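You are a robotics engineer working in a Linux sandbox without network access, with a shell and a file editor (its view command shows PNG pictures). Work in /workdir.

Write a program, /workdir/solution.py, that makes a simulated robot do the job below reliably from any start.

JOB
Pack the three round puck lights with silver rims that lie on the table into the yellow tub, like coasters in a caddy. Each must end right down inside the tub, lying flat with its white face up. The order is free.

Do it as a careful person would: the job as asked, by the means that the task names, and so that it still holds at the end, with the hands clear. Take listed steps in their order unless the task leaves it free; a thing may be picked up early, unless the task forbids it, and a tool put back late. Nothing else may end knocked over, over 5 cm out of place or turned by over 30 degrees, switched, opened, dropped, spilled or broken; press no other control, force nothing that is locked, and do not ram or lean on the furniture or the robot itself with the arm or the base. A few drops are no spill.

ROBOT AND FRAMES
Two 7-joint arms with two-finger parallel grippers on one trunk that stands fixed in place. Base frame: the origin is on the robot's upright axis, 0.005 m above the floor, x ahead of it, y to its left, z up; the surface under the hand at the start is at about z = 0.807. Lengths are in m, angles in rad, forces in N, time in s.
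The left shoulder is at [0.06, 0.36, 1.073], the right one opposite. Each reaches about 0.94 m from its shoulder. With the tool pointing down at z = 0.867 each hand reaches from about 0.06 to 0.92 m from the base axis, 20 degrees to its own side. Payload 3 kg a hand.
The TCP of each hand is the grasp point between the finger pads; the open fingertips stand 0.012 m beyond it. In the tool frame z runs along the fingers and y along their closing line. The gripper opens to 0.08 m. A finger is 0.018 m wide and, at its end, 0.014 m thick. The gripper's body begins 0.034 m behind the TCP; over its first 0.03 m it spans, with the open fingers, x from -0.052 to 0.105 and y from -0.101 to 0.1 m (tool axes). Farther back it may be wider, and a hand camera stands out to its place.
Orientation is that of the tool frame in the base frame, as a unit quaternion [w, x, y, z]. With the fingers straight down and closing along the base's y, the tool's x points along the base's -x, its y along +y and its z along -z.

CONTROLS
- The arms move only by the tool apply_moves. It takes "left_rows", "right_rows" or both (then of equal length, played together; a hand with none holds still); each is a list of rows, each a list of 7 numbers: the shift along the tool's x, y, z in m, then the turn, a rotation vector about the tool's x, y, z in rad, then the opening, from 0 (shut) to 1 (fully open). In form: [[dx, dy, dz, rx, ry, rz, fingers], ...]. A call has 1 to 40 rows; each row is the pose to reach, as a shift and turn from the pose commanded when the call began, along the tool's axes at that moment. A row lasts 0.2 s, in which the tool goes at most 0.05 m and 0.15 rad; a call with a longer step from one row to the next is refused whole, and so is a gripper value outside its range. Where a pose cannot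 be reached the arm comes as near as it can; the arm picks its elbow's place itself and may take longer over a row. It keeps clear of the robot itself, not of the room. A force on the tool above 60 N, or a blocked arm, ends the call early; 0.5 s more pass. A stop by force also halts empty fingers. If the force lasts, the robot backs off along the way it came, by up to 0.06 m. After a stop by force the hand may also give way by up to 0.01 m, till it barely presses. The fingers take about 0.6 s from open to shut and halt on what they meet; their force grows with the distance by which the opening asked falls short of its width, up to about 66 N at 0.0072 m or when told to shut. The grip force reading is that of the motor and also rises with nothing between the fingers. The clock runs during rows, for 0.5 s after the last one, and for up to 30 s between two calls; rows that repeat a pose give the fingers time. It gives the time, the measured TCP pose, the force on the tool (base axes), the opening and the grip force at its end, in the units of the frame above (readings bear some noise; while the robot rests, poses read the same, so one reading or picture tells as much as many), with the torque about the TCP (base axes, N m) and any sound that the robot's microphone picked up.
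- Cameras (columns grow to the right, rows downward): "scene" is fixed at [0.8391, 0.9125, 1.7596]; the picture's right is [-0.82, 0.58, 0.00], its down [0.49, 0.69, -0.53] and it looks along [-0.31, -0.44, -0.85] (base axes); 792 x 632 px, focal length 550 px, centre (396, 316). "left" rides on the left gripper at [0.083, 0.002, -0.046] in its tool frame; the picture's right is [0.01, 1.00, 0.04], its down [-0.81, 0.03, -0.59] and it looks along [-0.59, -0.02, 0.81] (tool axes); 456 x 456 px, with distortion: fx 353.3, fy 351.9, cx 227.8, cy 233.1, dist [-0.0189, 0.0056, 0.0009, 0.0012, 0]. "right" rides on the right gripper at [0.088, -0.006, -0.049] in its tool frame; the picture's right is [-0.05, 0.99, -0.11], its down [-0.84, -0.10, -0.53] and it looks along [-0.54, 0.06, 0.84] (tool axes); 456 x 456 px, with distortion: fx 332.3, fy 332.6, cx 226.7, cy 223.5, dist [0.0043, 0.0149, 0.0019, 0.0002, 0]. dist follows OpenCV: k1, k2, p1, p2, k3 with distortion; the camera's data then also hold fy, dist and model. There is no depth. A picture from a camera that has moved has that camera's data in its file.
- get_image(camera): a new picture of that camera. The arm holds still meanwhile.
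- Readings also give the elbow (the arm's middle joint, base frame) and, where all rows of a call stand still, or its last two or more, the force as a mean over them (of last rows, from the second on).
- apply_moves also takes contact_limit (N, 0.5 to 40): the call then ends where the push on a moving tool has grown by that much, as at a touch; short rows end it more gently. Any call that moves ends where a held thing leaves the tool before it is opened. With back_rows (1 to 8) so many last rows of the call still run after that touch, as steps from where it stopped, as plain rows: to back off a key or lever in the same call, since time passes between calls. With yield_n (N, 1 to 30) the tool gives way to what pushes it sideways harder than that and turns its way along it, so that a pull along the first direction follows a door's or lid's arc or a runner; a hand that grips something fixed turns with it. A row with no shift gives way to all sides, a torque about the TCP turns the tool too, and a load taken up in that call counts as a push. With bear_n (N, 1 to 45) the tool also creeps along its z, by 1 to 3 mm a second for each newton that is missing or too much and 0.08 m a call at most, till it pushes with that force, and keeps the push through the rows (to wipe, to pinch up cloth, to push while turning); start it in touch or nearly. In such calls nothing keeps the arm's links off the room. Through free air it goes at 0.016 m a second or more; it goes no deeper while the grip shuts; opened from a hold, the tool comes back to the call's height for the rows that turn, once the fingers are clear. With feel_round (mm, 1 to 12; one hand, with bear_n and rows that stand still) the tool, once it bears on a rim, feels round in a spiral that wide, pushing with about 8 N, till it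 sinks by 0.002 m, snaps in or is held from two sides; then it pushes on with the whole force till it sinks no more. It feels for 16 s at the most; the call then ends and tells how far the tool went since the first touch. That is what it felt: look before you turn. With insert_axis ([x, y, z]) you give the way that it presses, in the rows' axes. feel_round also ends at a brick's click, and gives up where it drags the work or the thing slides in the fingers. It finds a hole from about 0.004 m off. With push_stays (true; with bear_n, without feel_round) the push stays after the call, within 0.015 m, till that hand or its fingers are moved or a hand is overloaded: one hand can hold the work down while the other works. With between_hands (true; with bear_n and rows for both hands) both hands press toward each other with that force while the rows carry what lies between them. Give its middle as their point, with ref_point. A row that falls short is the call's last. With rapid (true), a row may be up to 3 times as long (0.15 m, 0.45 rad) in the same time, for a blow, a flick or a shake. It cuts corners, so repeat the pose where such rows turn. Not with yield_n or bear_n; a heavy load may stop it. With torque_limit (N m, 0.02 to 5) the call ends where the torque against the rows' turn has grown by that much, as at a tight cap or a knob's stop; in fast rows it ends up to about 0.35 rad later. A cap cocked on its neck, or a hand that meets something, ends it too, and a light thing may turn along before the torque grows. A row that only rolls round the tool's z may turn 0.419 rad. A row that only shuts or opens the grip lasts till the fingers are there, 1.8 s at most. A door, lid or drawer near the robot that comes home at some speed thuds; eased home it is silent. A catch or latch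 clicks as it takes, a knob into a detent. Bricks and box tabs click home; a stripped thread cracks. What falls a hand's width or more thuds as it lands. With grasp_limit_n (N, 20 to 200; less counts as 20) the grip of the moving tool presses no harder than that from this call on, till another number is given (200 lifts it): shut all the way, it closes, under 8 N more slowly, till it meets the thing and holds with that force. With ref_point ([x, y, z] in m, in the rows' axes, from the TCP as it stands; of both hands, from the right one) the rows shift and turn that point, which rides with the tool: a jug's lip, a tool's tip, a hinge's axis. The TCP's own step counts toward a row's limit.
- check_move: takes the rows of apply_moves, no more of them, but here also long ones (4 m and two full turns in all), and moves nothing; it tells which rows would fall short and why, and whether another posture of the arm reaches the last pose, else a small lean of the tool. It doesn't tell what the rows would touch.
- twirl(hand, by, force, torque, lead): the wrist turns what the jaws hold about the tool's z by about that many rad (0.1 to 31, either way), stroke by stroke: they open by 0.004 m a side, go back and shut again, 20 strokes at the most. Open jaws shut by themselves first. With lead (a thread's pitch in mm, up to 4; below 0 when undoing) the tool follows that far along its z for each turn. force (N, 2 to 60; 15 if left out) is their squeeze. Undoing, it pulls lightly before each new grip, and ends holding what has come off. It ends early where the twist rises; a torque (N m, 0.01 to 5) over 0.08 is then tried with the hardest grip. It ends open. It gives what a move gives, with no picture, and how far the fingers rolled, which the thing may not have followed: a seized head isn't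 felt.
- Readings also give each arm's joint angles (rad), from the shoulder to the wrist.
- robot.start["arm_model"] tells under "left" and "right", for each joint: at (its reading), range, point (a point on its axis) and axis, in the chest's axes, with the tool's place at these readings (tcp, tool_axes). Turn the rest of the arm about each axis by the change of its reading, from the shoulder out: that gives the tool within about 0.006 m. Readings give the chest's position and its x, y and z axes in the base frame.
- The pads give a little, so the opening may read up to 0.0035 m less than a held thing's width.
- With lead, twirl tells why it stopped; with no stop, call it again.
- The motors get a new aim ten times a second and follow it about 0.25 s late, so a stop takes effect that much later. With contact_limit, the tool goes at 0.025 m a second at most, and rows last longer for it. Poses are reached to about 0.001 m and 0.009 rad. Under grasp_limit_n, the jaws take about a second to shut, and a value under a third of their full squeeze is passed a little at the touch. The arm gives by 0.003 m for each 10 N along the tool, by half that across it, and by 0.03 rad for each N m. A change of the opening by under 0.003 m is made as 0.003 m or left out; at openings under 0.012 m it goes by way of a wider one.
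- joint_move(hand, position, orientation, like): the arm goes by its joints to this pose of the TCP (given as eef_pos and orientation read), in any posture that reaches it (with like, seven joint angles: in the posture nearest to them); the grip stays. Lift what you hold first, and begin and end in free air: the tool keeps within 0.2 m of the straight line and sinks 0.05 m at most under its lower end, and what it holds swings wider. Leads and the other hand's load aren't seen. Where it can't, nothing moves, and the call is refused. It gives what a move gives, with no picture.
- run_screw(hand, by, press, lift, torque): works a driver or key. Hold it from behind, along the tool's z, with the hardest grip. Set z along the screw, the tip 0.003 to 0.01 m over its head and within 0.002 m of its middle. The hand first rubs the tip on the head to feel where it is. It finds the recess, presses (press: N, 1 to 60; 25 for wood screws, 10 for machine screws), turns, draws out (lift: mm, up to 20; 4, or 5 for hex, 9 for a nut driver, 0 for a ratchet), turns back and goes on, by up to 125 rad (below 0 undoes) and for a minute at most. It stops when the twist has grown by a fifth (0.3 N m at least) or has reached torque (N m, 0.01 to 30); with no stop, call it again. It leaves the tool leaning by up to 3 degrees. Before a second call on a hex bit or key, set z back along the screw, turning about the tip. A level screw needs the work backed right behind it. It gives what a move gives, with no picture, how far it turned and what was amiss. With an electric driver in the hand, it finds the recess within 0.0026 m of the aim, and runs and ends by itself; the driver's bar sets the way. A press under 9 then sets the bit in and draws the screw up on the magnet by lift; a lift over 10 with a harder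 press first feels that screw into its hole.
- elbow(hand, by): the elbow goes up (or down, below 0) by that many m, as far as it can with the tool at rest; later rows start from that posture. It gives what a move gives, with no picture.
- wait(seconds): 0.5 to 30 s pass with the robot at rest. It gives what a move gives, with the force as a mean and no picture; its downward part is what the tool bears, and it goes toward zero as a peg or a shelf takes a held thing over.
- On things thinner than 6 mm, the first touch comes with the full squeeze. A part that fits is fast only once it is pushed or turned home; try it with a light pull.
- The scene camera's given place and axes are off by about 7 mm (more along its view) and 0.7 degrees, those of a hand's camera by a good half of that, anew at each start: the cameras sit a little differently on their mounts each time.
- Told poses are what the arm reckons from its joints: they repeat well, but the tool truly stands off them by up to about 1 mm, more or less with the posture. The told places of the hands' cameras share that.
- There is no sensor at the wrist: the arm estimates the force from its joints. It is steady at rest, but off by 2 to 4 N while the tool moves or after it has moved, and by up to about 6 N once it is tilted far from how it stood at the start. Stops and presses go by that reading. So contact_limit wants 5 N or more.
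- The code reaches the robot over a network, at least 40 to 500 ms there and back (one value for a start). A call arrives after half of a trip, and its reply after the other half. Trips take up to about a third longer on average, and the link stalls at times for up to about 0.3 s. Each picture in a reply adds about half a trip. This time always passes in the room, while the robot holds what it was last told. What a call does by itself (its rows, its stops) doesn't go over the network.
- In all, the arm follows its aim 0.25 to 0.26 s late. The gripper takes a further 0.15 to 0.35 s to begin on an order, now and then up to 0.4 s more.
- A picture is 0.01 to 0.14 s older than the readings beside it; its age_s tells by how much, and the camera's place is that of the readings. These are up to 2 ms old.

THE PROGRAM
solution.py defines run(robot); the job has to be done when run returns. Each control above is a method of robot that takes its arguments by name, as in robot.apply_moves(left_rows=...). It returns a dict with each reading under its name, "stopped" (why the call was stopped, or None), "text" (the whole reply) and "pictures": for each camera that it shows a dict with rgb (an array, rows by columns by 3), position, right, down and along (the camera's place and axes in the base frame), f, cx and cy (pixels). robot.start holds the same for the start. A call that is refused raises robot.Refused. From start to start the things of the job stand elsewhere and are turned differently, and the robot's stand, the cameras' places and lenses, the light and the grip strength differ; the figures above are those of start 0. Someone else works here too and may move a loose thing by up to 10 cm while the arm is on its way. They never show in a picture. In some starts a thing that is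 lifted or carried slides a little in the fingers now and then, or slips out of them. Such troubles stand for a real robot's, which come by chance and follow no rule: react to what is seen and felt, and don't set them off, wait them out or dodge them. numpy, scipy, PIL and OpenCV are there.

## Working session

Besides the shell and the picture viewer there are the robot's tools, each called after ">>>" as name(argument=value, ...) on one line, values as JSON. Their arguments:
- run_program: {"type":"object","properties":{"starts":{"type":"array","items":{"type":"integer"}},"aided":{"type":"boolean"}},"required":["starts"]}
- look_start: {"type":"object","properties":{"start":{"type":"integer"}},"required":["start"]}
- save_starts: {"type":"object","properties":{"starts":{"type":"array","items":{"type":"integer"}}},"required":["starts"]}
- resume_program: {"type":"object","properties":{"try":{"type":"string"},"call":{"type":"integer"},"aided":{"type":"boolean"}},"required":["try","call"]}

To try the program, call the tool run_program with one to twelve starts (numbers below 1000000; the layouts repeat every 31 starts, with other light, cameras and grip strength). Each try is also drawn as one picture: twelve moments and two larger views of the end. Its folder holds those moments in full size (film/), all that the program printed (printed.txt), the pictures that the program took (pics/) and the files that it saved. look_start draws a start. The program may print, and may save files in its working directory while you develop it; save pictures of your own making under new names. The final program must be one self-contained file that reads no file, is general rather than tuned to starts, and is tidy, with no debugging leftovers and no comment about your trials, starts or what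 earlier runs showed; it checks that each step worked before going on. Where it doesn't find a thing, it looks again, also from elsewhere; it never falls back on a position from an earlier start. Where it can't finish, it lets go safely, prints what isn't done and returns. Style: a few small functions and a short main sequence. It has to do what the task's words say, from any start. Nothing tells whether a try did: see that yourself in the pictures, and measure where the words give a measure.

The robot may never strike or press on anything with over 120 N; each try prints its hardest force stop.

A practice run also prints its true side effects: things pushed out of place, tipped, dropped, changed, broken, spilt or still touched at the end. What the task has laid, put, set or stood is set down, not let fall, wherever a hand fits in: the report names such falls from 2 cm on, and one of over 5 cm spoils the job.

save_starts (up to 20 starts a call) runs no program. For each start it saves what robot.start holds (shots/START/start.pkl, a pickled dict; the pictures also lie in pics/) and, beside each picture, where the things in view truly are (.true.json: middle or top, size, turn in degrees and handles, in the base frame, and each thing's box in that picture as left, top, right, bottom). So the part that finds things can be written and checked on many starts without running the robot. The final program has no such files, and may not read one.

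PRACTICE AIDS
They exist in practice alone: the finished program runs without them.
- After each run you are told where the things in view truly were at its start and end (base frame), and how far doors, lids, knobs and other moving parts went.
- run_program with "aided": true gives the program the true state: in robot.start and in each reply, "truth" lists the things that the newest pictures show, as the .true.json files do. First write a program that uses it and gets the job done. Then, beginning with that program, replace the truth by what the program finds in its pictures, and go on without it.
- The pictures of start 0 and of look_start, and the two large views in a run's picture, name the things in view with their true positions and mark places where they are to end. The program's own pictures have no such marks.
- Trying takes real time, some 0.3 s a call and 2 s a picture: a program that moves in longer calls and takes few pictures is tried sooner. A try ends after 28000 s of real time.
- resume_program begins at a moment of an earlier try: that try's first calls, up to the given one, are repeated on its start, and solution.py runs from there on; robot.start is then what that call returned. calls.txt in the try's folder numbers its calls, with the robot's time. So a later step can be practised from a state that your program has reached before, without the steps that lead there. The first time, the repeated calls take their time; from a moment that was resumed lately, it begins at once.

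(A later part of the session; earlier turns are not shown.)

```bash
cd /workdir && sed -n 700,1100p main.py; cat debug_tail.py; cat mk.sh
```

```text
@dataclass
class Hold:
    """Poses in which to take hold of a puck, their costs, and where the hand is to go from each."""
    poses: np.ndarray
    costs: np.ndarray
    sequel: callable = lambda pose: pose
    grips: bool = True


def grips(arm, centre, clutter):
    poses, costs = poses_at(arm, arm.bench.under(centre), (0, 10, 18, 24, 30))
    costs += arm.risk(poses, arm.bench) + np.maximum(arm.risk(poses, clutter), arm.risk(poses + 0.012 * UP, clutter))
    return Hold(poses, costs)


def upended(poses, radius, angles=SWEEP):
    """Where gripping poses go as a puck turns up by the angles with its low edge at the table."""
    height = tip_depth(STAND_LEAN) + TIP_GAP
    aheads = (height - PUCK_HEIGHT * radius / 2) * np.sin(angles)
    ups = height * (np.cos(angles) - 1) + radius * np.sin(angles)
    return np.array([shifted(poses, ahead, 0, up) - [0, 0, 0, 0, angle, 0]
                     for ahead, up, angle in zip(aheads, ups, angles)])


def stands(arm, places, radius, clutter):
    """Grips from which a puck is turned up on its edge, place by place."""
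    turns = np.radians(np.r_[-140:-59:10, 60:141:10])
    places = np.reshape(places, (-1, 1, 3))
    poses = make_poses(places, arm.heading(places) + turns, STAND_LEAN).reshape(-1, 6) + tip_depth(STAND_LEAN) * UP
    costs = np.max([arm.strain(on) + arm.risk(on, arm.bench) + arm.risk(on, clutter)
                    for on in upended(poses, radius, SWEEP[::2])], 0)
    costs += np.tile(abs(abs(turns) - 1.8), len(places))
    costs += 1.5 * arm.bench.trouble(poses[:, :3]) + 4 * arm.bench.brink(poses) ** 2
    return Hold(poses, costs, lambda pose: np.r_[upended(pose, radius), upended(pose, radius)[:1:-1] + 0.09 * UP])


def draws(arm, puck, clutter):
    """Ways to draw the puck over the table, each with its cost and that of the grip that follows."""
    middle = puck.centre - [0, 0, PUCK_HEIGHT * puck.radius / 2]
    for way, length in product(ring(24), (0.02, 0.035, 0.05, 0.08, 0.11)):
        shift, goal = make_poses(way * length), puck.centre + way * length
        lead = middle + (puck.radius - 0.005) * ring(24)[ring(24) @ way > -0.1]
        bumps = 2 * clutter.risk(np.linspace(lead + 0.006 * way, lead + length * way, 12), 0.002).max()
        if bumps < np.inf:
            poses, costs = poses_at(arm, puck.centre + 0.55 * puck.radius * way, (0, 15, 25, 32, 38))
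            costs += np.max([arm.strain(on) + arm.risk(on, arm.bench, HAND) + arm.risk(on, clutter, HAND)
                             for on in np.linspace(poses, poses + shift, 2 + int(length / 0.03))], 0)
            then = min(grips(arm, goal, clutter).costs.min(), 20 + 30 * norm(goal - arm.home[:3]))
            hold = Hold(poses, costs, partial(np.add, shift), grips=False)
            yield 0.4 * costs.min() + bumps + 10 * length + then, hold


def choose_hold(arm, puck, pictures):
    """Grip the puck where it lies, unless it is much easier to get at a little way off."""
    grip = grips(arm, puck.centre, Clutter(arm.bench, pictures, puck))
    if grip.costs.min() < 4:
        return grip
    for wanted in FAR_VIEWS:
        with suppress(Setback):
            pictures.append(view(arm, arm.bench.under(0.72 * puck.centre + 0.28 * arm.home[:3]), *wanted))
    clutter = Clutter(arm.bench, pictures, puck)
    grip = grips(arm, puck.centre, clutter)
    cost, hold = min([(grip.costs.min() - 8, grip), *draws(arm, puck, clutter)], key=lambda plan: plan[0])
    if cost == np.inf:
        raise Setback("a puck lies where the hand cannot get at it")
    return hold


def draw_out(arm, puck, hold):
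    """Draw the puck over the table with shut fingertips; gives its new place."""
    pose = arm.go_above_best(hold.poses, hold.costs, hold.sequel)
    spot(arm.look(puck.centre), PUCK, puck.centre, within=0.008)
    arm.grip(0.0)
    arm.creep(pose + 0.02 * UP)
    arm.touch_down(pose)
    arm.follow([arm.pose, hold.sequel(arm.pose)] - 0.0015 * UP, step=0.004)
    arm.rise()
    arm.let_go()
    return puck.centre + (hold.sequel(pose) - pose)[:3]


def pick(arm, puck, hold):
    """Grip the puck across its rim with the fingertips just off the table; gives that pose."""
    pose = arm.go_above_best(hold.poses, hold.costs, hold.sequel)
    arm.creep(pose + 0.035 * UP)
    spot(arm.look(puck.centre), PUCK, puck.centre, within=0.015)
    arm.creep(pose + 0.02 * UP)
    arm.touch_down(pose)
    table = arm.pose[2] - tip_depth(pose[4])
    arm.move(np.r_[pose[:2], arm.pose[2] + TIP_GAP, pose[3:]])
    if not arm.grasp(2 * puck.radius):
        raise Setback("the fingers missed the puck")
    arm.bench.height = table
    return arm.pose


def lower(arm, pose, play):
    """Bring the held puck straight down onto what is to bear it."""
    arm.creep([np.r_[pose[:2], arm.pose[2], pose[3:]], pose + (play + 0.005) * UP])
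    arm.touch_down(pose, play)


@contextmanager
def carrying(arm, width):
    """Lift the held puck, and put it back if what follows goes wrong."""
    pose = arm.pose
    arm.hanging = max(pose[2] - arm.bench.height - 0.016, 0)
    try:
        arm.rise()
        yield
    except Setback:
        with suppress(Setback):
            if arm.grasp(width):
                arm.rise()
                arm.move(arm.route(arm.above(pose)))
        if arm.grasp(width):
            arm.creep(pose + 0.02 * UP)
            arm.touch_down(pose)
        raise
    finally:
        arm.hanging = 0.0


def free_places(arm, packers, puck, clutter):
    """Places to set the puck down, priced by how well one of the packing arms can stand it up there."""
    def stretch(hand):
        return risk(EASY_REACH - hand.effort(places), 0.06, 0.015, 1.5)

    def standing(hand):
        least = stands(hand, places, puck.radius, clutter).costs.reshape(len(places), -1).min(1)
        return least if arm in packers else np.minimum(least, 6)

    bench = arm.bench
    places = grid(bench.under(arm.shoulder), 0.8, 0.02).reshape(-1, 3)
    costs = 2 * clutter.risk(places, puck.radius + 0.01) + bench.risk(places, 0.06) + stretch(arm)
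    costs += norm(places - bench.tub.centre, axis=1) + bench.brink(places)
    places, costs = places[costs < np.inf], costs[costs < np.inf]
    if len(places):
        costs += np.min([stretch(packer) + 2 * standing(packer) for packer in packers], 0)
    return places, costs


def pass_on(arm, puck, hold, packers, pictures):
    """Move the puck to a free place within a packing arm's reach; gives that place."""
    bench = arm.bench
    along = 0.3 * np.cross(UP[:3], bench.ahead)
    for target in [(puck.centre + bench.tub.centre) / 2, *bench.tub.centre + np.outer([0, 1, -1], along)]:
        with suppress(Setback):
            pictures.append(view(arm, bench.under(target), *WIDE_VIEW))
        clutter = Clutter(bench, pictures, puck)
        places, costs = free_places(arm, packers, puck, clutter)
        if (costs < (2.5 if arm in packers else 14)).any():
            break
    if not np.isfinite(costs).any():
        raise Setback("there is no free place to stand a puck up")
    pose = pick(arm, puck, hold)
    with carrying(arm, 2 * puck.radius):
        poses = make_poses(places, arm.heading(places), pose[4])
        poses[:, 2] = pose[2]
        costs += arm.strain(poses) + arm.risk(poses, arm.bench) + arm.risk(poses, clutter)
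        goal = arm.go_above_best(poses, costs)
        lower(arm, goal, play=0.015)
    arm.let_go()
    return np.r_[goal[:2], puck.centre[2]]


def stand_up(arm, puck, hold):
    """Turn the puck up on its edge and let go; gives the yaw in which its top then looks."""
    pose = pick(arm, puck, hold)
    sweep, retreat = np.split(hold.sequel(pose), [len(SWEEP)])
    try:
        arm.move(sweep + 0.012 * UP, step=0.01)
        arm.touch_down(sweep[-1])
    except Setback:
        if arm.grasp(2 * puck.radius):
            arm.move([*sweep[sweep[:, 4] > arm.pose[4]][::-1], pose] + 0.012 * UP, step=0.01)
            arm.touch_down(pose)
        raise
    arm.grip(1.0)
    arm.move(arm.pose + 1.1 * puck.radius * UP, step=0.0015)  # slowly: the fingers brake a puck that rolls
    arm.move(retreat)
    return pose[3]


def find_face(arm, puck, facing):
    """Look at the standing puck from one side after another till its white face shows.

    In one view a lying puck can look like a standing one, so a steeper view has to agree.
    """
    puck = Disc(arm.bench.under(puck.centre) + [0, 0, puck.radius], puck.radius)
    for side in facing + np.radians([0, 180, 90, -90]):
        with suppress(Setback):
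            turn = np.degrees(wrap(side + np.pi - arm.heading(puck.centre)))
            first, _ = spot_face(view(arm, puck.centre, turn, 20, 36, 0.24), puck, side)
            second, yaw = spot_face(view(arm, first.centre, turn, 0, 36, 0.2), first, side)
            if norm(second.centre - first.centre) < 0.008:
                return second, yaw
    raise Setback("no puck stands on edge")


def pinch(arm, puck, facing):
    """Take the standing puck by its faces and tip it back a little, white face up."""
    heading = arm.heading(puck.centre)
    turns = wrap(facing + np.radians([-90, 90]) - heading)
    poses = make_poses(puck.centre, heading + turns) + (puck.radius - PINCH) * UP

    def tipped(pose):
        rolls = np.sign(np.sin(facing - pose[3])) * np.linspace(LAY_ROLL, 0.1 * LAY_ROLL, 4)
        options = make_poses(pose[:3], pose[3], 0, rolls)
        return options[np.argmin(sum(arm.strain(options + up * UP).clip(1.5, 4) for up in (0, 0.08)))]

    pose = arm.go_above_best(poses, arm.strain(poses) + arm.risk(poses, arm.bench) + abs(turns), tipped)
    arm.creep([pose + 0.03 * UP, pose])
    if not arm.grasp(PUCK_HEIGHT * puck.radius):
        raise Setback("the fingers missed the standing puck")
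    arm.move([pose + 0.006 * UP, tipped(pose)], step=0.003)


def lay_in(arm, puck):
    """Lower the pinched puck aslant till its low edge rests in the tub, and draw the fingers away."""
    tub, thickness, side = arm.bench.tub, PUCK_HEIGHT * puck.radius, np.sign(arm.pose[5])
    stack = (TUB_HEIGHT - TUB_DEPTH) * tub.radius + 1.15 * thickness  # give or take a puck
    height = stack + puck.radius * np.cos(LAY_ROLL) + thickness / 2 * np.sin(LAY_ROLL)
    middles = make_poses(arm.bench.under(tub.centre), arm.heading(tub.centre) + TURNS, 0, side * LAY_ROLL)
    poses = drawn_back(shifted(middles, 0, 0.2 * side * puck.radius, height), puck.radius - PINCH)
    with carrying(arm, thickness):
        pose = arm.go_above_best(poses, arm.strain(poses) + arm.risk(poses + 0.08 * UP, arm.bench) + 0.3 * abs(TURNS))
        spot(arm.look(tub.centre), HALF_HIDDEN_TUB, tub.centre, within=0.011)
        lower(arm, pose, play=0.022)
        arm.move([shifted(arm.pose, 0, side * share * puck.radius, 0.001) for share in (0, 0.15)], step=0.003)
    arm.grip((thickness + 0.006) / 0.08)
    arm.move(drawn_back(arm.pose, 0.04), step=0.005)
    arm.rise()


def make_room(arms, arm, puck, pictures):
    """Draw or carry the puck on till an arm that reaches the tub can stand it up; gives arm, puck and grips."""
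    bench = arm.bench
    efforts = [hand.effort(bench.tub.centre) for hand in arms]
    packers = [hand for hand, effort in zip(arms, efforts) if effort <= max(min(efforts), EASY_REACH)]
    for moves in range(8):
        if arm in packers:
            with suppress(Setback):
                pictures += (view(arm, bench.under(puck.centre), *wanted) for wanted in [WIDE_VIEW] + FAR_VIEWS)
        clutter = Clutter(bench, pictures, puck)
        holds = {packer: stands(packer, bench.under(puck.centre), puck.radius, clutter) for packer in packers}
        takers = [packer for packer in packers if holds[packer].costs.min() < 3.5 + 0.4 * moves]
        print("  stands", arm.side, [(p.side[0], round(float(h.costs.min()), 1)) for p, h in holds.items()]) #DBG
        if arm in takers:
            return arm, puck, holds[arm]
        place = puck.centre
        if not takers:
            with bench.minding(puck):
                hold = choose_hold(arm, puck, pictures)
                place = pass_on(arm, puck, hold, packers, pictures) if hold.grips else draw_out(arm, puck, hold)
            takers = packers if hold.grips else [arm]
        if arm not in takers:
            arm.park()
            arm = takers[0]
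        puck, newest = survey(arm, PUCK, place, NEAR_VIEWS)
        pictures = pictures[-12:] + newest
    raise Setback("no room is found to stand a puck up")


@contextmanager
def attempt(*arms):
    """Tell of a setback, and leave the hands open and clear in any case."""
    try:
        yield
    except Setback as setback:
        print("Setback:", setback)
    for arm in arms:
        arm.let_go()


def pack_standing(arm, puck, facing):
    """Bring a puck that stands on edge into the tub; after a setback, look for it below the hand."""
    for _ in range(3):
        puck, facing = find_face(arm, puck, facing)
        with attempt(arm):
            pinch(arm, puck, facing)
            lay_in(arm, puck)
            return
        puck = Disc(arm.pose[:3], puck.radius)
    raise Setback("a standing puck does not get into the tub")


def pack_one(arms, bench):
    """Pack a lying puck, or else one that stands where a step went wrong; tells whether there was any."""
    if found := find_puck(arms, bench):
        arm, puck, hold = make_room(arms, *found)
        with bench.minding(puck):
            pack_standing(arm, puck, stand_up(arm, puck, hold))
    elif found := bench.mishaps and bench.mishaps.pop():
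        arm = use(arms, found.centre, bench.tub.centre)
        pack_standing(arm, found, arm.heading(found.centre) + np.pi)
    return bool(found)


def run(robot):
    bench = Bench((robot.start["left_eef_pos"][2] + robot.start["right_eef_pos"][2]) / 2 - 0.3)
    arms = [Arm(robot, side, bench) for side in ("left", "right")]
    packed = 0
    for _ in range(ROUNDS):
        with attempt(*arms):
            packed = round(count_packed(arms, bench))
            if packed >= PUCKS or not pack_one(arms, bench):
                break
    for arm in arms:
        with attempt():
            arm.park()
    if packed != PUCKS:
        print(f"Not done: {packed} of {PUCKS} puck lights are seen to lie flat in the tub.")


# ======== debugging hooks (practice only)
import functools as _ft, time as _time, traceback as _tb
np.set_printoptions(precision=4, suppress=True, linewidth=200)
_S = {"n": 0, "t": 0, "truth": [], "pic": 0}
def _tr():
    return ' '.join(('P' if t['name'][0]=='p' else 'T')+str(t['centre']).replace(' ','')+(('/%s'%t.get('tilt','skew')) if t.get('tilt',1) else '') for t in _S['truth'] if t['name'] in ('puck light','yellow tub'))
class _Proxy:
    def __init__(s, r): s._r=r; s.start=r.start; s.Refused=r.Refused
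    def __getattr__(s, k):
        f=getattr(s._r,k)
        def g(**kw):
            out=f(**kw); _S['n']+=1; _S['t']=out.get('t',_S['t'])
            if out.get('truth'): _S['truth']=out['truth']
            if k=='get_image':
                import pickle
                c=kw['camera']; d=dict(out['pictures'][c]); d['rgb']=cv2.imencode('.png',np.asarray(d['rgb']))[1]
                pickle.dump(dict(data=d,cam=c,truth=out.get('truth'),reply=_S.get('reply')),open('p%03d_%s.pkl'%(_S['n'],c),'wb'))
            elif k!='check_move':
                _S['reply']={a:b for a,b in out.items() if a not in('pictures','truth')}
                side=kw.get('hand') or ('left' if 'left_rows' in kw else 'right')
                extra=[l for l in out['text'].split('\n') if not l.startswith(('left','right','chest','t:','stopped'))]
                print('      #%d t=%.1f %s'%(_S['n'],_S['t'],side[0]),out[side+'_eef_pos'],'F',out[side+'_force'],'op',out[side+'_opening'],'q',out[side+'_joint angles'],(out['stopped'] or '')[:110],*extra)
            elif 'fall short' in out['text']: print('      check:',out['text'][:60],'...',out['text'][-150:])
            return out
        return g
def _wrap(name, show):
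    f=globals().get(name)
    if f is None: return
    @_ft.wraps(f)
    def g(*a,**k):
        n=_S['n']
        try: out=f(*a,**k)
        except Setback as e:
            print('  !',name,'#%d-%d'%(n,_S['n']),e,'|',_tr()); raise
        print('  >',name,'#%d-%d'%(n,_S['n']),show(a,out),'|',_tr()); return out
    globals()[name]=g
_wrap('spot',lambda a,o:(a[1].name,o.centre,round(float(o.radius),4),round(float(o.score),2)))
_ls=least_squares
def least_squares(*a,**k):
    r=_ls(*a,**k); _S['cost']=r.cost; return r
_wrap('triangulate',lambda a,o:(a[2].name,o.centre,round(float(o.radius),4),'cost %.1f'%_S['cost'],a[0][0].mount.error))
_wrap('choose_hold',lambda a,o:(a[0].side,np.degrees(o.poses[o.costs.argmin(),3:]).round(),'cost %.2f'%o.costs.min(),'grip' if o.grips else o.sequel(0)[:2],'front %.1f %.3f gap %.3f'%(np.degrees(np.arcsin(a[0].bench.ahead[1])),a[0].bench.front,a[0].bench.front-a[1].centre@a[0].bench.ahead)))
for _n in ('draw_out','pick','put_in_tub','set_down','pass_on','stand_up','find_face','pinch','lay_in'): _wrap(_n,lambda a,o:(o,'table %.4f'%a[0].bench.height))
for _n in ('count_packed','seat','face_up','find_tub','has_slid'): _wrap(_n,lambda a,o:o)
_wrap('free_places',lambda a,o:(len(o[0]),int(np.isfinite(o[1]).sum()),*((o[0][o[1].argmin()],o[1].min()) if len(o[0]) else ())))
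_wrap('spot_face',lambda a,o:(o[0].centre,round(float(o[0].score),2),round(np.degrees(o[1]-a[2]))))
_run=run
def run(robot):
    t0=_time.process_time()
    try: _run(_Proxy(robot))
    except Exception: print('CRASH',_tb.format_exc())
    print('cpu %.0f'%(_time.process_time()-t0)); print(' '*3000)
#!/bin/sh
cd /workdir; cat main.py debug_tail.py > solution.py; python3 -c "import solution"
```

```bash
cd /workdir && python3 story.py 035 105 | cut -c1-260 | tail -60; grep -n leant runs/035*/printed.txt | cut -c1-400
```

```text
== 035_start105 
 #31 n=0.0 R:rinf free(38,0.6) !pick#74 <no puck is seen near [0.7  0.03 0.84]> 
 #84 n=0.0 R:r3.1 pick(0.52,-0.76,y69,l26) face(r2 e1) LAID tub[0,-2] 
 #154 n=1.1 R:r2.4 pick(0.47,-0.13,y-100,l26) face(r3 e1) !lay_in#217 SLIP !find_face#241 <no puck stands on edge> 
 #250 n=1.1 R:rinf free(101,0.3) pick(0.74,-0.05,y4,l30) passed R:r0.1 pick(0.60,-0.70,y-132,l26) face(r7 e1) LAID tub[0,-1] 
 #370 n=2.1 !find_face#424 <no puck stands on edge> 
 #434 n=2.1 !find_face#488 <no puck stands on edge> 
 #497 n=2.1 Not done: 2 of 3 puck lights are seen to lie flat in the tub. cpu 33
runs/035_start110/printed.txt:598:      #709 t=1202.9 l [0.8154, 0.3376, 0.953] F [-3.9, -0.3, -1.5] op 0.0688 q [0.419, 0.906, -0.255, 1.225, -0.962, 1.304, -1.103] stopped in row 10 (left hand): the force on the tool changed by as much as was asked; the commanded pose now l the left forearm leant on something, up to 13 N
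```

```bash
cd /workdir && cat seg.sh show2.py rp.py; ls runs/035_start105 | head -100
```

```text
#!/bin/sh
# seg.sh RUN START FROM TO
awk -v a=$3 -v b=$4 '{ if (match($0,/#[0-9]+(-[0-9]+)?/)) { s=substr($0,RSTART+1,RLENGTH-1); sub(/.*-/,"",s); n=s+0 } if (n>=a && n<=b) print }' runs/$1_start$2/printed.txt | sed 's/array//g; s/np.float..//g; s/stopped in row/row/; s/(\(left\|right\) hand): the//; s/Disc(centre=//' | sed "${5:-s/ q \[[^]]*\]//}" | tr -s ' ' | cut -c1-${W:-190}
import sys,glob,re
from rp import *; from mont import mont
ims=[]
for a in sys.argv[3:]:
    run,rs=a.split(':'); run=run.replace('_','_start')
    ns=sorted(int(re.search(r'/p(\d+)_',f).group(1)) for f in glob.glob(f'runs/{run}/p*_*.pkl'))
    for r in rs.split(','):
        lo,hi=(list(map(int,r.split('-')))*2)[:2]
        for n in ns:
            if lo<=n<=hi:
                im=load(run,n).bgr; cv2.putText(im,run[9:]+':'+str(n),(5,25),0,.9,(0,0,255),2); ims.append(im)
mont(ims,'v/a.png',int(sys.argv[1]),int(sys.argv[2]))
import pickle,glob,cv2,numpy as np, main as M, tl
def load(run,n,mount=None,on=None):
    f=glob.glob(f'runs/{run}/p{n:03d}_*.pkl')[0]; d=pickle.load(open(f,'rb')); D=dict(d['data']); D['rgb']=cv2.imdecode(D['rgb'],1)
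    if on is None:
        a=np.array(D['along']); p=np.array(D['position']); z=tl.facts(int(run.split('start')[1])%31)[2]; on=p+a*(z-p[2])/a[2]
    P=M.Picture(D,mount or M.Mount(),on); P.data=D; P.info=d; P.bgr=D['rgb'][...,::-1].copy(); return P
def overlay(P):
    im=P.bgr.copy(); m=~P.bare; im[m]=(im[m]*0.5+[128,0,128]).clip(0,255); return im
class FakeRobot:
    def __init__(s,n): s.start=tl.start(n)
calls.txt
film
film.png
p004_scene.pkl
p007_right.pkl
p010_right.pkl
p013_right.pkl
p016_right.pkl
p019_right.pkl
p022_right.pkl
p025_right.pkl
p028_right.pkl
p031_right.pkl
p033_scene.pkl
p036_right.pkl
p039_right.pkl
p043_right.pkl
p047_right.pkl
p051_right.pkl
p054_right.pkl
p057_right.pkl
p060_right.pkl
p063_right.pkl
p066_right.pkl
p070_right.pkl
p074_right.pkl
p078_right.pkl
p081_right.pkl
p084_right.pkl
p086_scene.pkl
p089_right.pkl
p092_right.pkl
p095_right.pkl
p098_right.pkl
p101_right.pkl
p104_right.pkl
p107_right.pkl
p111_right.pkl
p125_right.pkl
p128_right.pkl
p138_right.pkl
p148_right.pkl
p151_right.pkl
p154_right.pkl
p156_scene.pkl
p159_right.pkl
p163_right.pkl
p166_right.pkl
p169_right.pkl
p172_right.pkl
p176_right.pkl
p180_right.pkl
p188_right.pkl
p204_right.pkl
p207_right.pkl
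p221_right.pkl
p225_right.pkl
p235_right.pkl
p238_right.pkl
p241_right.pkl
p244_right.pkl
p247_right.pkl
p250_right.pkl
p252_scene.pkl
p255_right.pkl
p258_right.pkl
p262_right.pkl
p266_right.pkl
p269_right.pkl
p272_right.pkl
p275_right.pkl
p278_right.pkl
p281_right.pkl
p284_right.pkl
p287_right.pkl
p291_right.pkl
p305_right.pkl
p308_right.pkl
p311_right.pkl
p314_right.pkl
p317_right.pkl
p320_right.pkl
p323_right.pkl
p327_right.pkl
p342_right.pkl
p345_right.pkl
p354_right.pkl
p364_right.pkl
p367_right.pkl
p370_right.pkl
p372_scene.pkl
p375_right.pkl
p378_right.pkl
p381_right.pkl
p385_left.pkl
p389_right.pkl
p392_right.pkl
p396_right.pkl
p400_right.pkl
p404_left.pkl
```

```bash
cd /workdir && python3 show2.py 4 450 035_105:364-404 && W=200 ./seg.sh 035 105 360 425 's/ F \[.*//' | grep -v '^ #'
```

```text
 > lay_in #350-360 (None, 'table 0.8316') | P[0.523,-0.47,0.841] P[0.486,-0.398,0.838]/180 P[0.526,-0.474,0.853] T[0.525,-0.468,0.863]
 > spot #364-364 ('tub', ([ 0.5253, -0.4668, 0.8915]), 0.0442, 0.95) | P[0.523,-0.47,0.841] P[0.486,-0.398,0.838]/180 P[0.526,-0.474,0.853] T[0.525,-0.468,0.863]
 > spot #367-367 ('tub', ([ 0.5253, -0.4679, 0.8915]), 0.0439, 0.76) | P[0.523,-0.47,0.841] P[0.486,-0.398,0.838]/180 P[0.526,-0.474,0.853] T[0.525,-0.468,0.863]
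 > spot #370-370 ('tub', ([ 0.5251, -0.469 , 0.8915]), 0.0438, 0.99) | P[0.523,-0.47,0.841] P[0.486,-0.398,0.838]/180 P[0.526,-0.474,0.853] T[0.525,-0.468,0.863]
 > triangulate #370-370 ('tub', ([ 0.5257, -0.468 , 0.8877]), 0.0451, 'cost 0.2', ([-0.002 , -0.0055, 0.0069, -0.0101, 0.007 , 0.0046])) | P[0.523,-0.47,0.841] P[0.486,-0.398,0.838]/180 P[0.526,-0.474
 > count_packed #361-370 2.1000000000000005 | P[0.523,-0.47,0.841] P[0.486,-0.398,0.838]/180 P[0.526,-0.474,0.853] T[0.525,-0.468,0.863]
 > spot #375-375 ('puck', ([ 0.4832, -0.3966, 0.8436]), 0.0306, 0.72) | P[0.486,-0.398,0.838]/180 P[0.526,-0.474,0.853] T[0.525,-0.468,0.863]
 ! spot #378-378 no puck is seen near [ 0.48 -0.4 0.84] | P[0.486,-0.398,0.838]/180 P[0.526,-0.474,0.853] T[0.525,-0.468,0.863]
 ! spot #381-381 no puck is seen near [ 0.76 -0.84 0.84] | P[0.486,-0.398,0.838]/180 P[0.526,-0.474,0.853] T[0.525,-0.468,0.863]
 ! spot #385-385 no puck is seen near [ 0.34 -0.33 0.84] | P[0.486,-0.398,0.838]/180 P[0.526,-0.474,0.853] T[0.525,-0.468,0.863]
 > spot #392-392 ('puck', ([ 0.4834, -0.3975, 0.8436]), 0.0308, 0.76) | P[0.486,-0.398,0.838]/180 P[0.526,-0.474,0.853] T[0.525,-0.468,0.863]
 ! spot #396-396 no puck is seen near [ 0.48 -0.4 0.84] | P[0.486,-0.398,0.838]/180 P[0.526,-0.474,0.853] T[0.525,-0.468,0.863]
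 ! spot_face #414-414 no standing puck is seen | P[0.486,-0.398,0.838]/180 P[0.526,-0.474,0.853] T[0.525,-0.468,0.863]
 ! spot_face #417-417 no standing puck is seen | P[0.486,-0.398,0.838]/180 P[0.526,-0.474,0.853] T[0.525,-0.468,0.863]
 ! spot_face #420-420 no standing puck is seen | P[0.486,-0.398,0.838]/180 P[0.526,-0.474,0.853] T[0.525,-0.468,0.863]
 ! spot_face #424-424 no standing puck is seen | P[0.486,-0.398,0.838]/180 P[0.526,-0.474,0.853]
 ! find_face #411-424 no puck stands on edge | P[0.486,-0.398,0.838]/180 P[0.526,-0.474,0.853]
Setback: no puck stands on edge
```

View /workdir/v/a.png

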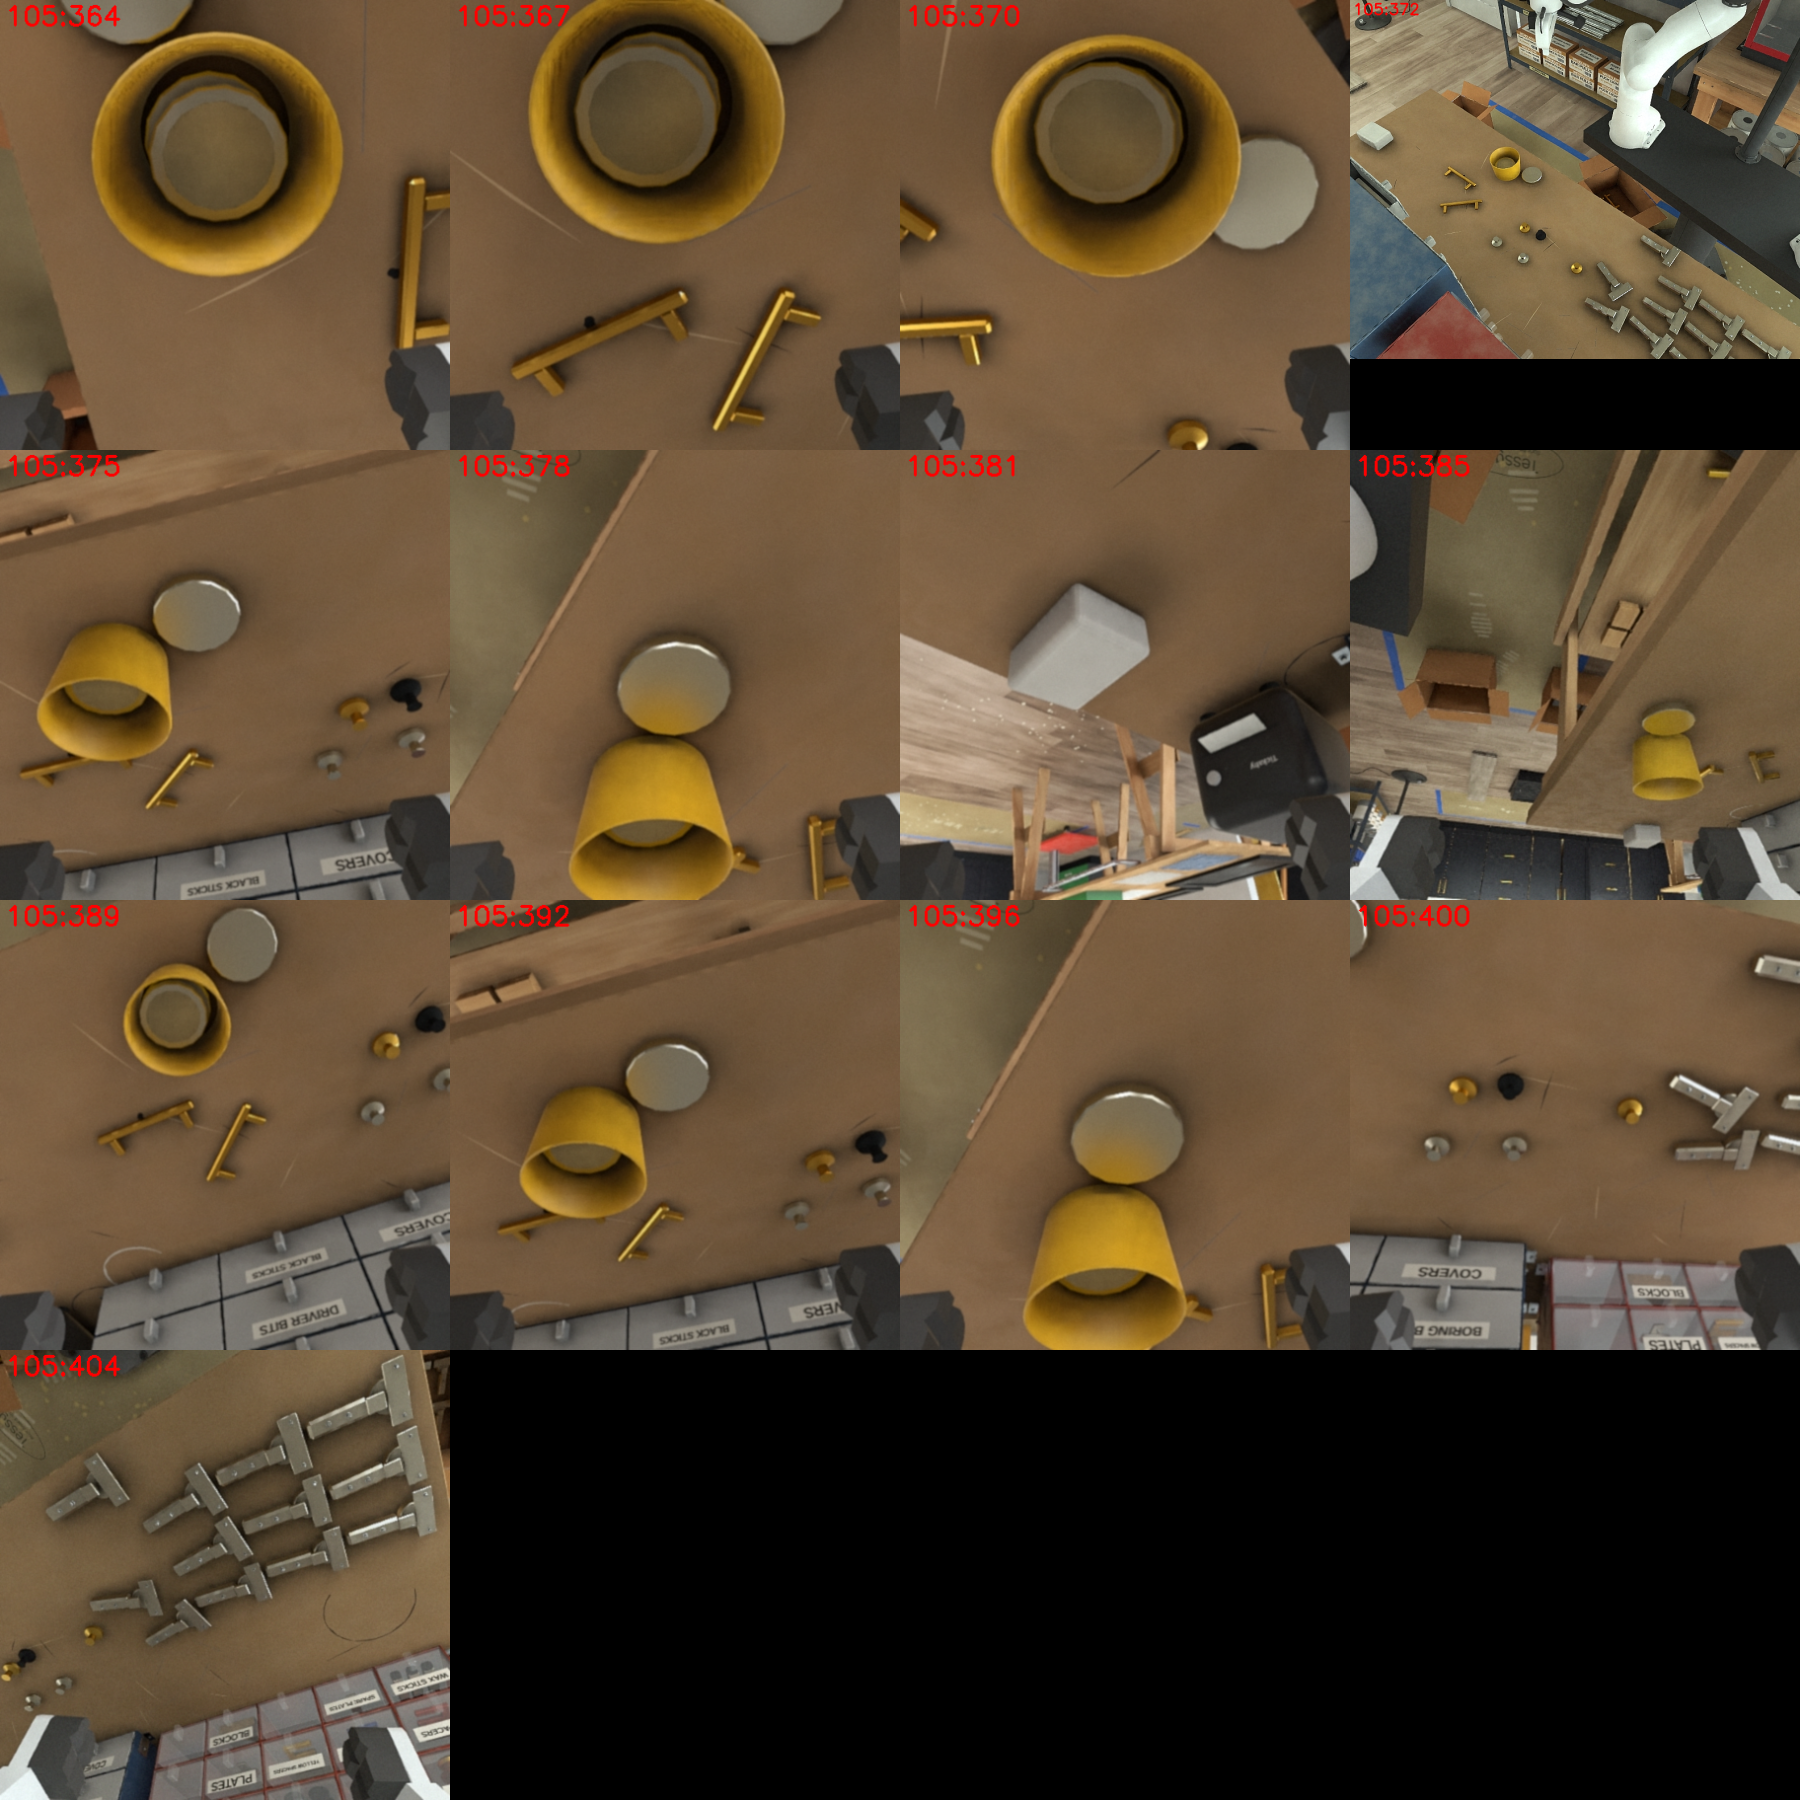

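```bash
cd /workdir && python3 story.py 035 110 | cut -c1-330 | tail -30;  W=260 ./seg.sh 035 110 690 725 's/ F \[[^]]*\]//' ; python3 show2.py 4 450 035_110:670-720
```

```text
== 035_start110 
 #32 n=0.0 L:l1.8rinf pick(0.78,0.16,y74,l26) !stand_up#66 SLIP 
 #77 n=0.0 R:linfrinf free(44,0.6) pick(0.74,-0.08,y-8,l0) passed R:l0.1r0.6 pick(0.62,-0.04,y-110,l26) face(r1 e2) !lay_in#175 SLIP face(r35 e2) LAID tub[,8,-10] 
 #210 n=1.1 L:linfrinf free(34,2.5) !pick#245 <no puck is seen near [0.92 0.36 0.93]> 
 #255 n=1.1 L:l2.1rinf pick(0.78,0.16,y74,l26) face(r2 e1) !lay_in#310 SLIP face(r38 e17) !pinch#330 <the fingers missed the standing puck> !find_face#353 <no puck stands on edge> 
 #362 n=1.1 L:l2.4rinf pick(0.83,0.41,y-96,l26) face(r4 e4) !lay_in#416 SLIP face(r57 e24) !pinch#427 <the fingers missed the standing puck> !find_face#445 <no puck stands on edge> 
 #454 n=1.1 L:l2.9rinf pick(0.76,0.12,y91,l26) face(r1 e4) !lay_in#516 SLIP !find_face#533 <no puck stands on edge> 
 #542 n=1.1 L:l3.6rinf free(207,0.3) pick(0.77,0.19,y-12,l0) passed L:l0.1r1.0 pick(0.56,-0.04,y-138,l26) face(r6 e3) LAID tub[9,-8] 
 #664 n=2.1 L:l2.2rinf pick(0.82,0.35,y-100,l26) face(r5 e3) !lay_in#733 SLIP !find_face#747 <no puck stands on edge> 
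 #763 n=2.1 L:l3.1rinf pick(0.79,0.41,y-106,l26) face(r1 e1) LAID tub[,2,-10] 
 #849 n=3.1 cpu 53
 > spot #690-690 ('puck', ([0.816 , 0.349 , 0.9295]), 0.0347, 0.96) | P[0.595,0.132,0.941] P[0.817,0.349,0.924]/180 T[0.592,0.127,0.953]
 > triangulate #690-690 ('puck', ([0.8174, 0.3492, 0.9278]), 0.0351, 'cost 1.4', ([-0.0007, -0.0009, -0.004 , 0.0006, 0.0017, -0.0001])) | P[0.595,0.132,0.941] P[0.817,0.349,0.924]/180 T[0.592,0.127,0.953]
 #692 t=1170.7 l [0.6801, 0.3454, 1.2608] op 0.0802 q [-0.016, 0.236, 0.047, 1.272, -0.014, 1.63, 0.012] 
 #695 t=1173.5 l [0.7455, 0.3862, 1.1891] op 0.0802 q [-0.093, 0.454, 0.077, 1.138, -0.031, 1.55, -0.56] 
 #698 t=1176.7 l [0.7443, 0.3171, 1.1877] op 0.0802 q [0.066, 0.452, -0.005, 1.143, 0.002, 1.55, 0.403] 
 stands left [('l', 2.2), ('r', inf)]
 #701 t=1182.5 l [0.7864, 0.375, 1.0323] op 0.0802 q [-0.363, 0.756, 0.372, 1.117, 0.185, 1.429, -1.866] 
 #702 t=1186.5 l [0.817, 0.3492, 0.9678] op 0.0802 q [-0.286, 0.934, 0.36, 0.97, 0.154, 1.384, -1.845] 
 > spot #703-703 ('puck', ([0.8156, 0.3446, 0.9278]), 0.0361, 0.91) | P[0.595,0.132,0.941] P[0.817,0.349,0.924]/180 T[0.592,0.127,0.953]
 #704 t=1188.5 l [0.8181, 0.3491, 0.9521] op 0.0802 q [-0.29, 0.946, 0.361, 0.993, 0.155, 1.349, -1.861] 
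 #705 t=1193.1 l [0.8169, 0.3491, 0.9328] op 0.0802 q [-0.29, 0.96, 0.358, 1.016, 0.154, 1.316, -1.868] row 19 force on the tool changed by as much as was asked; the commanded pose now l
 #706 t=1194.3 l [0.8175, 0.3493, 0.9357] op 0.0802 q [-0.29, 0.962, 0.358, 1.007, 0.154, 1.323, -1.866] 
 #707 t=1196.3 l [0.8174, 0.3496, 0.9357] op 0.0688 q [-0.29, 0.962, 0.358, 1.005, 0.152, 1.325, -1.866] 
 > pick #699-707 (([ 0.8174, 0.3496, 0.9357, -1.7601, 0.454 , 0.0016]), 'table 0.9176') | P[0.595,0.132,0.941] P[0.817,0.349,0.924]/180 T[0.592,0.127,0.953]
 #708 t=1199.9 l [0.8153, 0.3382, 0.9652] op 0.0688 q [0.422, 0.892, -0.258, 1.222, -0.962, 1.318, -1.114] 
 #709 t=1202.9 l [0.8154, 0.3376, 0.953] op 0.0688 q [0.419, 0.906, -0.255, 1.225, -0.962, 1.304, -1.103] row 10 force on the tool changed by as much as was asked; the commanded pose now l the left forearm leant on something, up to 13 N
 #710 t=1204.3 l [0.8154, 0.3376, 0.953] op 0.0798 q [0.419, 0.906, -0.255, 1.225, -0.962, 1.304, -1.103] 
 #711 t=1210.3 l [0.8155, 0.3383, 0.992] op 0.0798 q [0.424, 0.85, -0.258, 1.229, -0.96, 1.33, -1.148] 
 #712 t=1213.3 l [0.8162, 0.3438, 1.0413] op 0.0798 q [-0.026, 0.74, 0.108, 1.054, -0.143, 1.344, -1.679] 
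 > stand_up #699-712 ((-1.7601019745900812), 'table 0.9176') | P[0.588,0.128,0.941] P[0.823,0.348,0.952]/90 T[0.584,0.123,0.953]
 #714 t=1219.4 l [0.7874, 0.2542, 1.0721] op 0.0798 q [0.508, 0.616, -0.403, 1.271, -0.122, 1.23, 1.431] 
 ! spot_face #715-715 no standing puck is seen | P[0.588,0.128,0.941] P[0.823,0.348,0.952]/90 T[0.584,0.123,0.953]
 #716 t=1221.4 l [0.7874, 0.2538, 1.0726] op 0.0798 q [0.508, 0.614, -0.403, 1.271, -0.122, 1.229, 1.429] 
 #718 t=1227.2 l [0.7963, 0.4467, 1.0734] op 0.0798 q [-0.314, 0.675, 0.173, 1.114, 0.246, 1.374, -1.641] 
 > spot_face #719-719 (([0.8217, 0.3519, 0.9527]), 1.0, 0) | P[0.588,0.128,0.941] P[0.823,0.348,0.952]/90 T[0.584,0.123,0.953]
 #721 t=1229.8 l [0.8002, 0.4055, 1.0607] op 0.0798 q [-0.187, 0.658, 0.126, 1.152, 0.099, 1.321, -1.518] 
 > spot_face #722-722 (([0.8226, 0.3511, 0.9527]), 1.0, 0) | P[0.588,0.128,0.941] P[0.823,0.348,0.952]/90 T[0.584,0.123,0.953]
 > find_face #712-722 ((([0.8226, 0.3511, 0.9527]), radius=(0.03506196802087696), score=(1.0)), (1.381490678999712)), 'table 0.9176') | P[0.588,0.128,0.941] P[0.823,0.348,0.952]/90 T[0.584,0.123,0.953]
 #724 t=1234.0 l [0.8068, 0.3636, 1.0329] op 0.0798 q [0.058, 0.709, -0.098, 1.126, 0.068, 1.316, -0.225] 
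 #725 t=1237.2 l [0.823, 0.3513, 0.9786] op 0.0798 q [0.065, 0.813, -0.089, 1.084, 0.07, 1.253, -0.211] 
```

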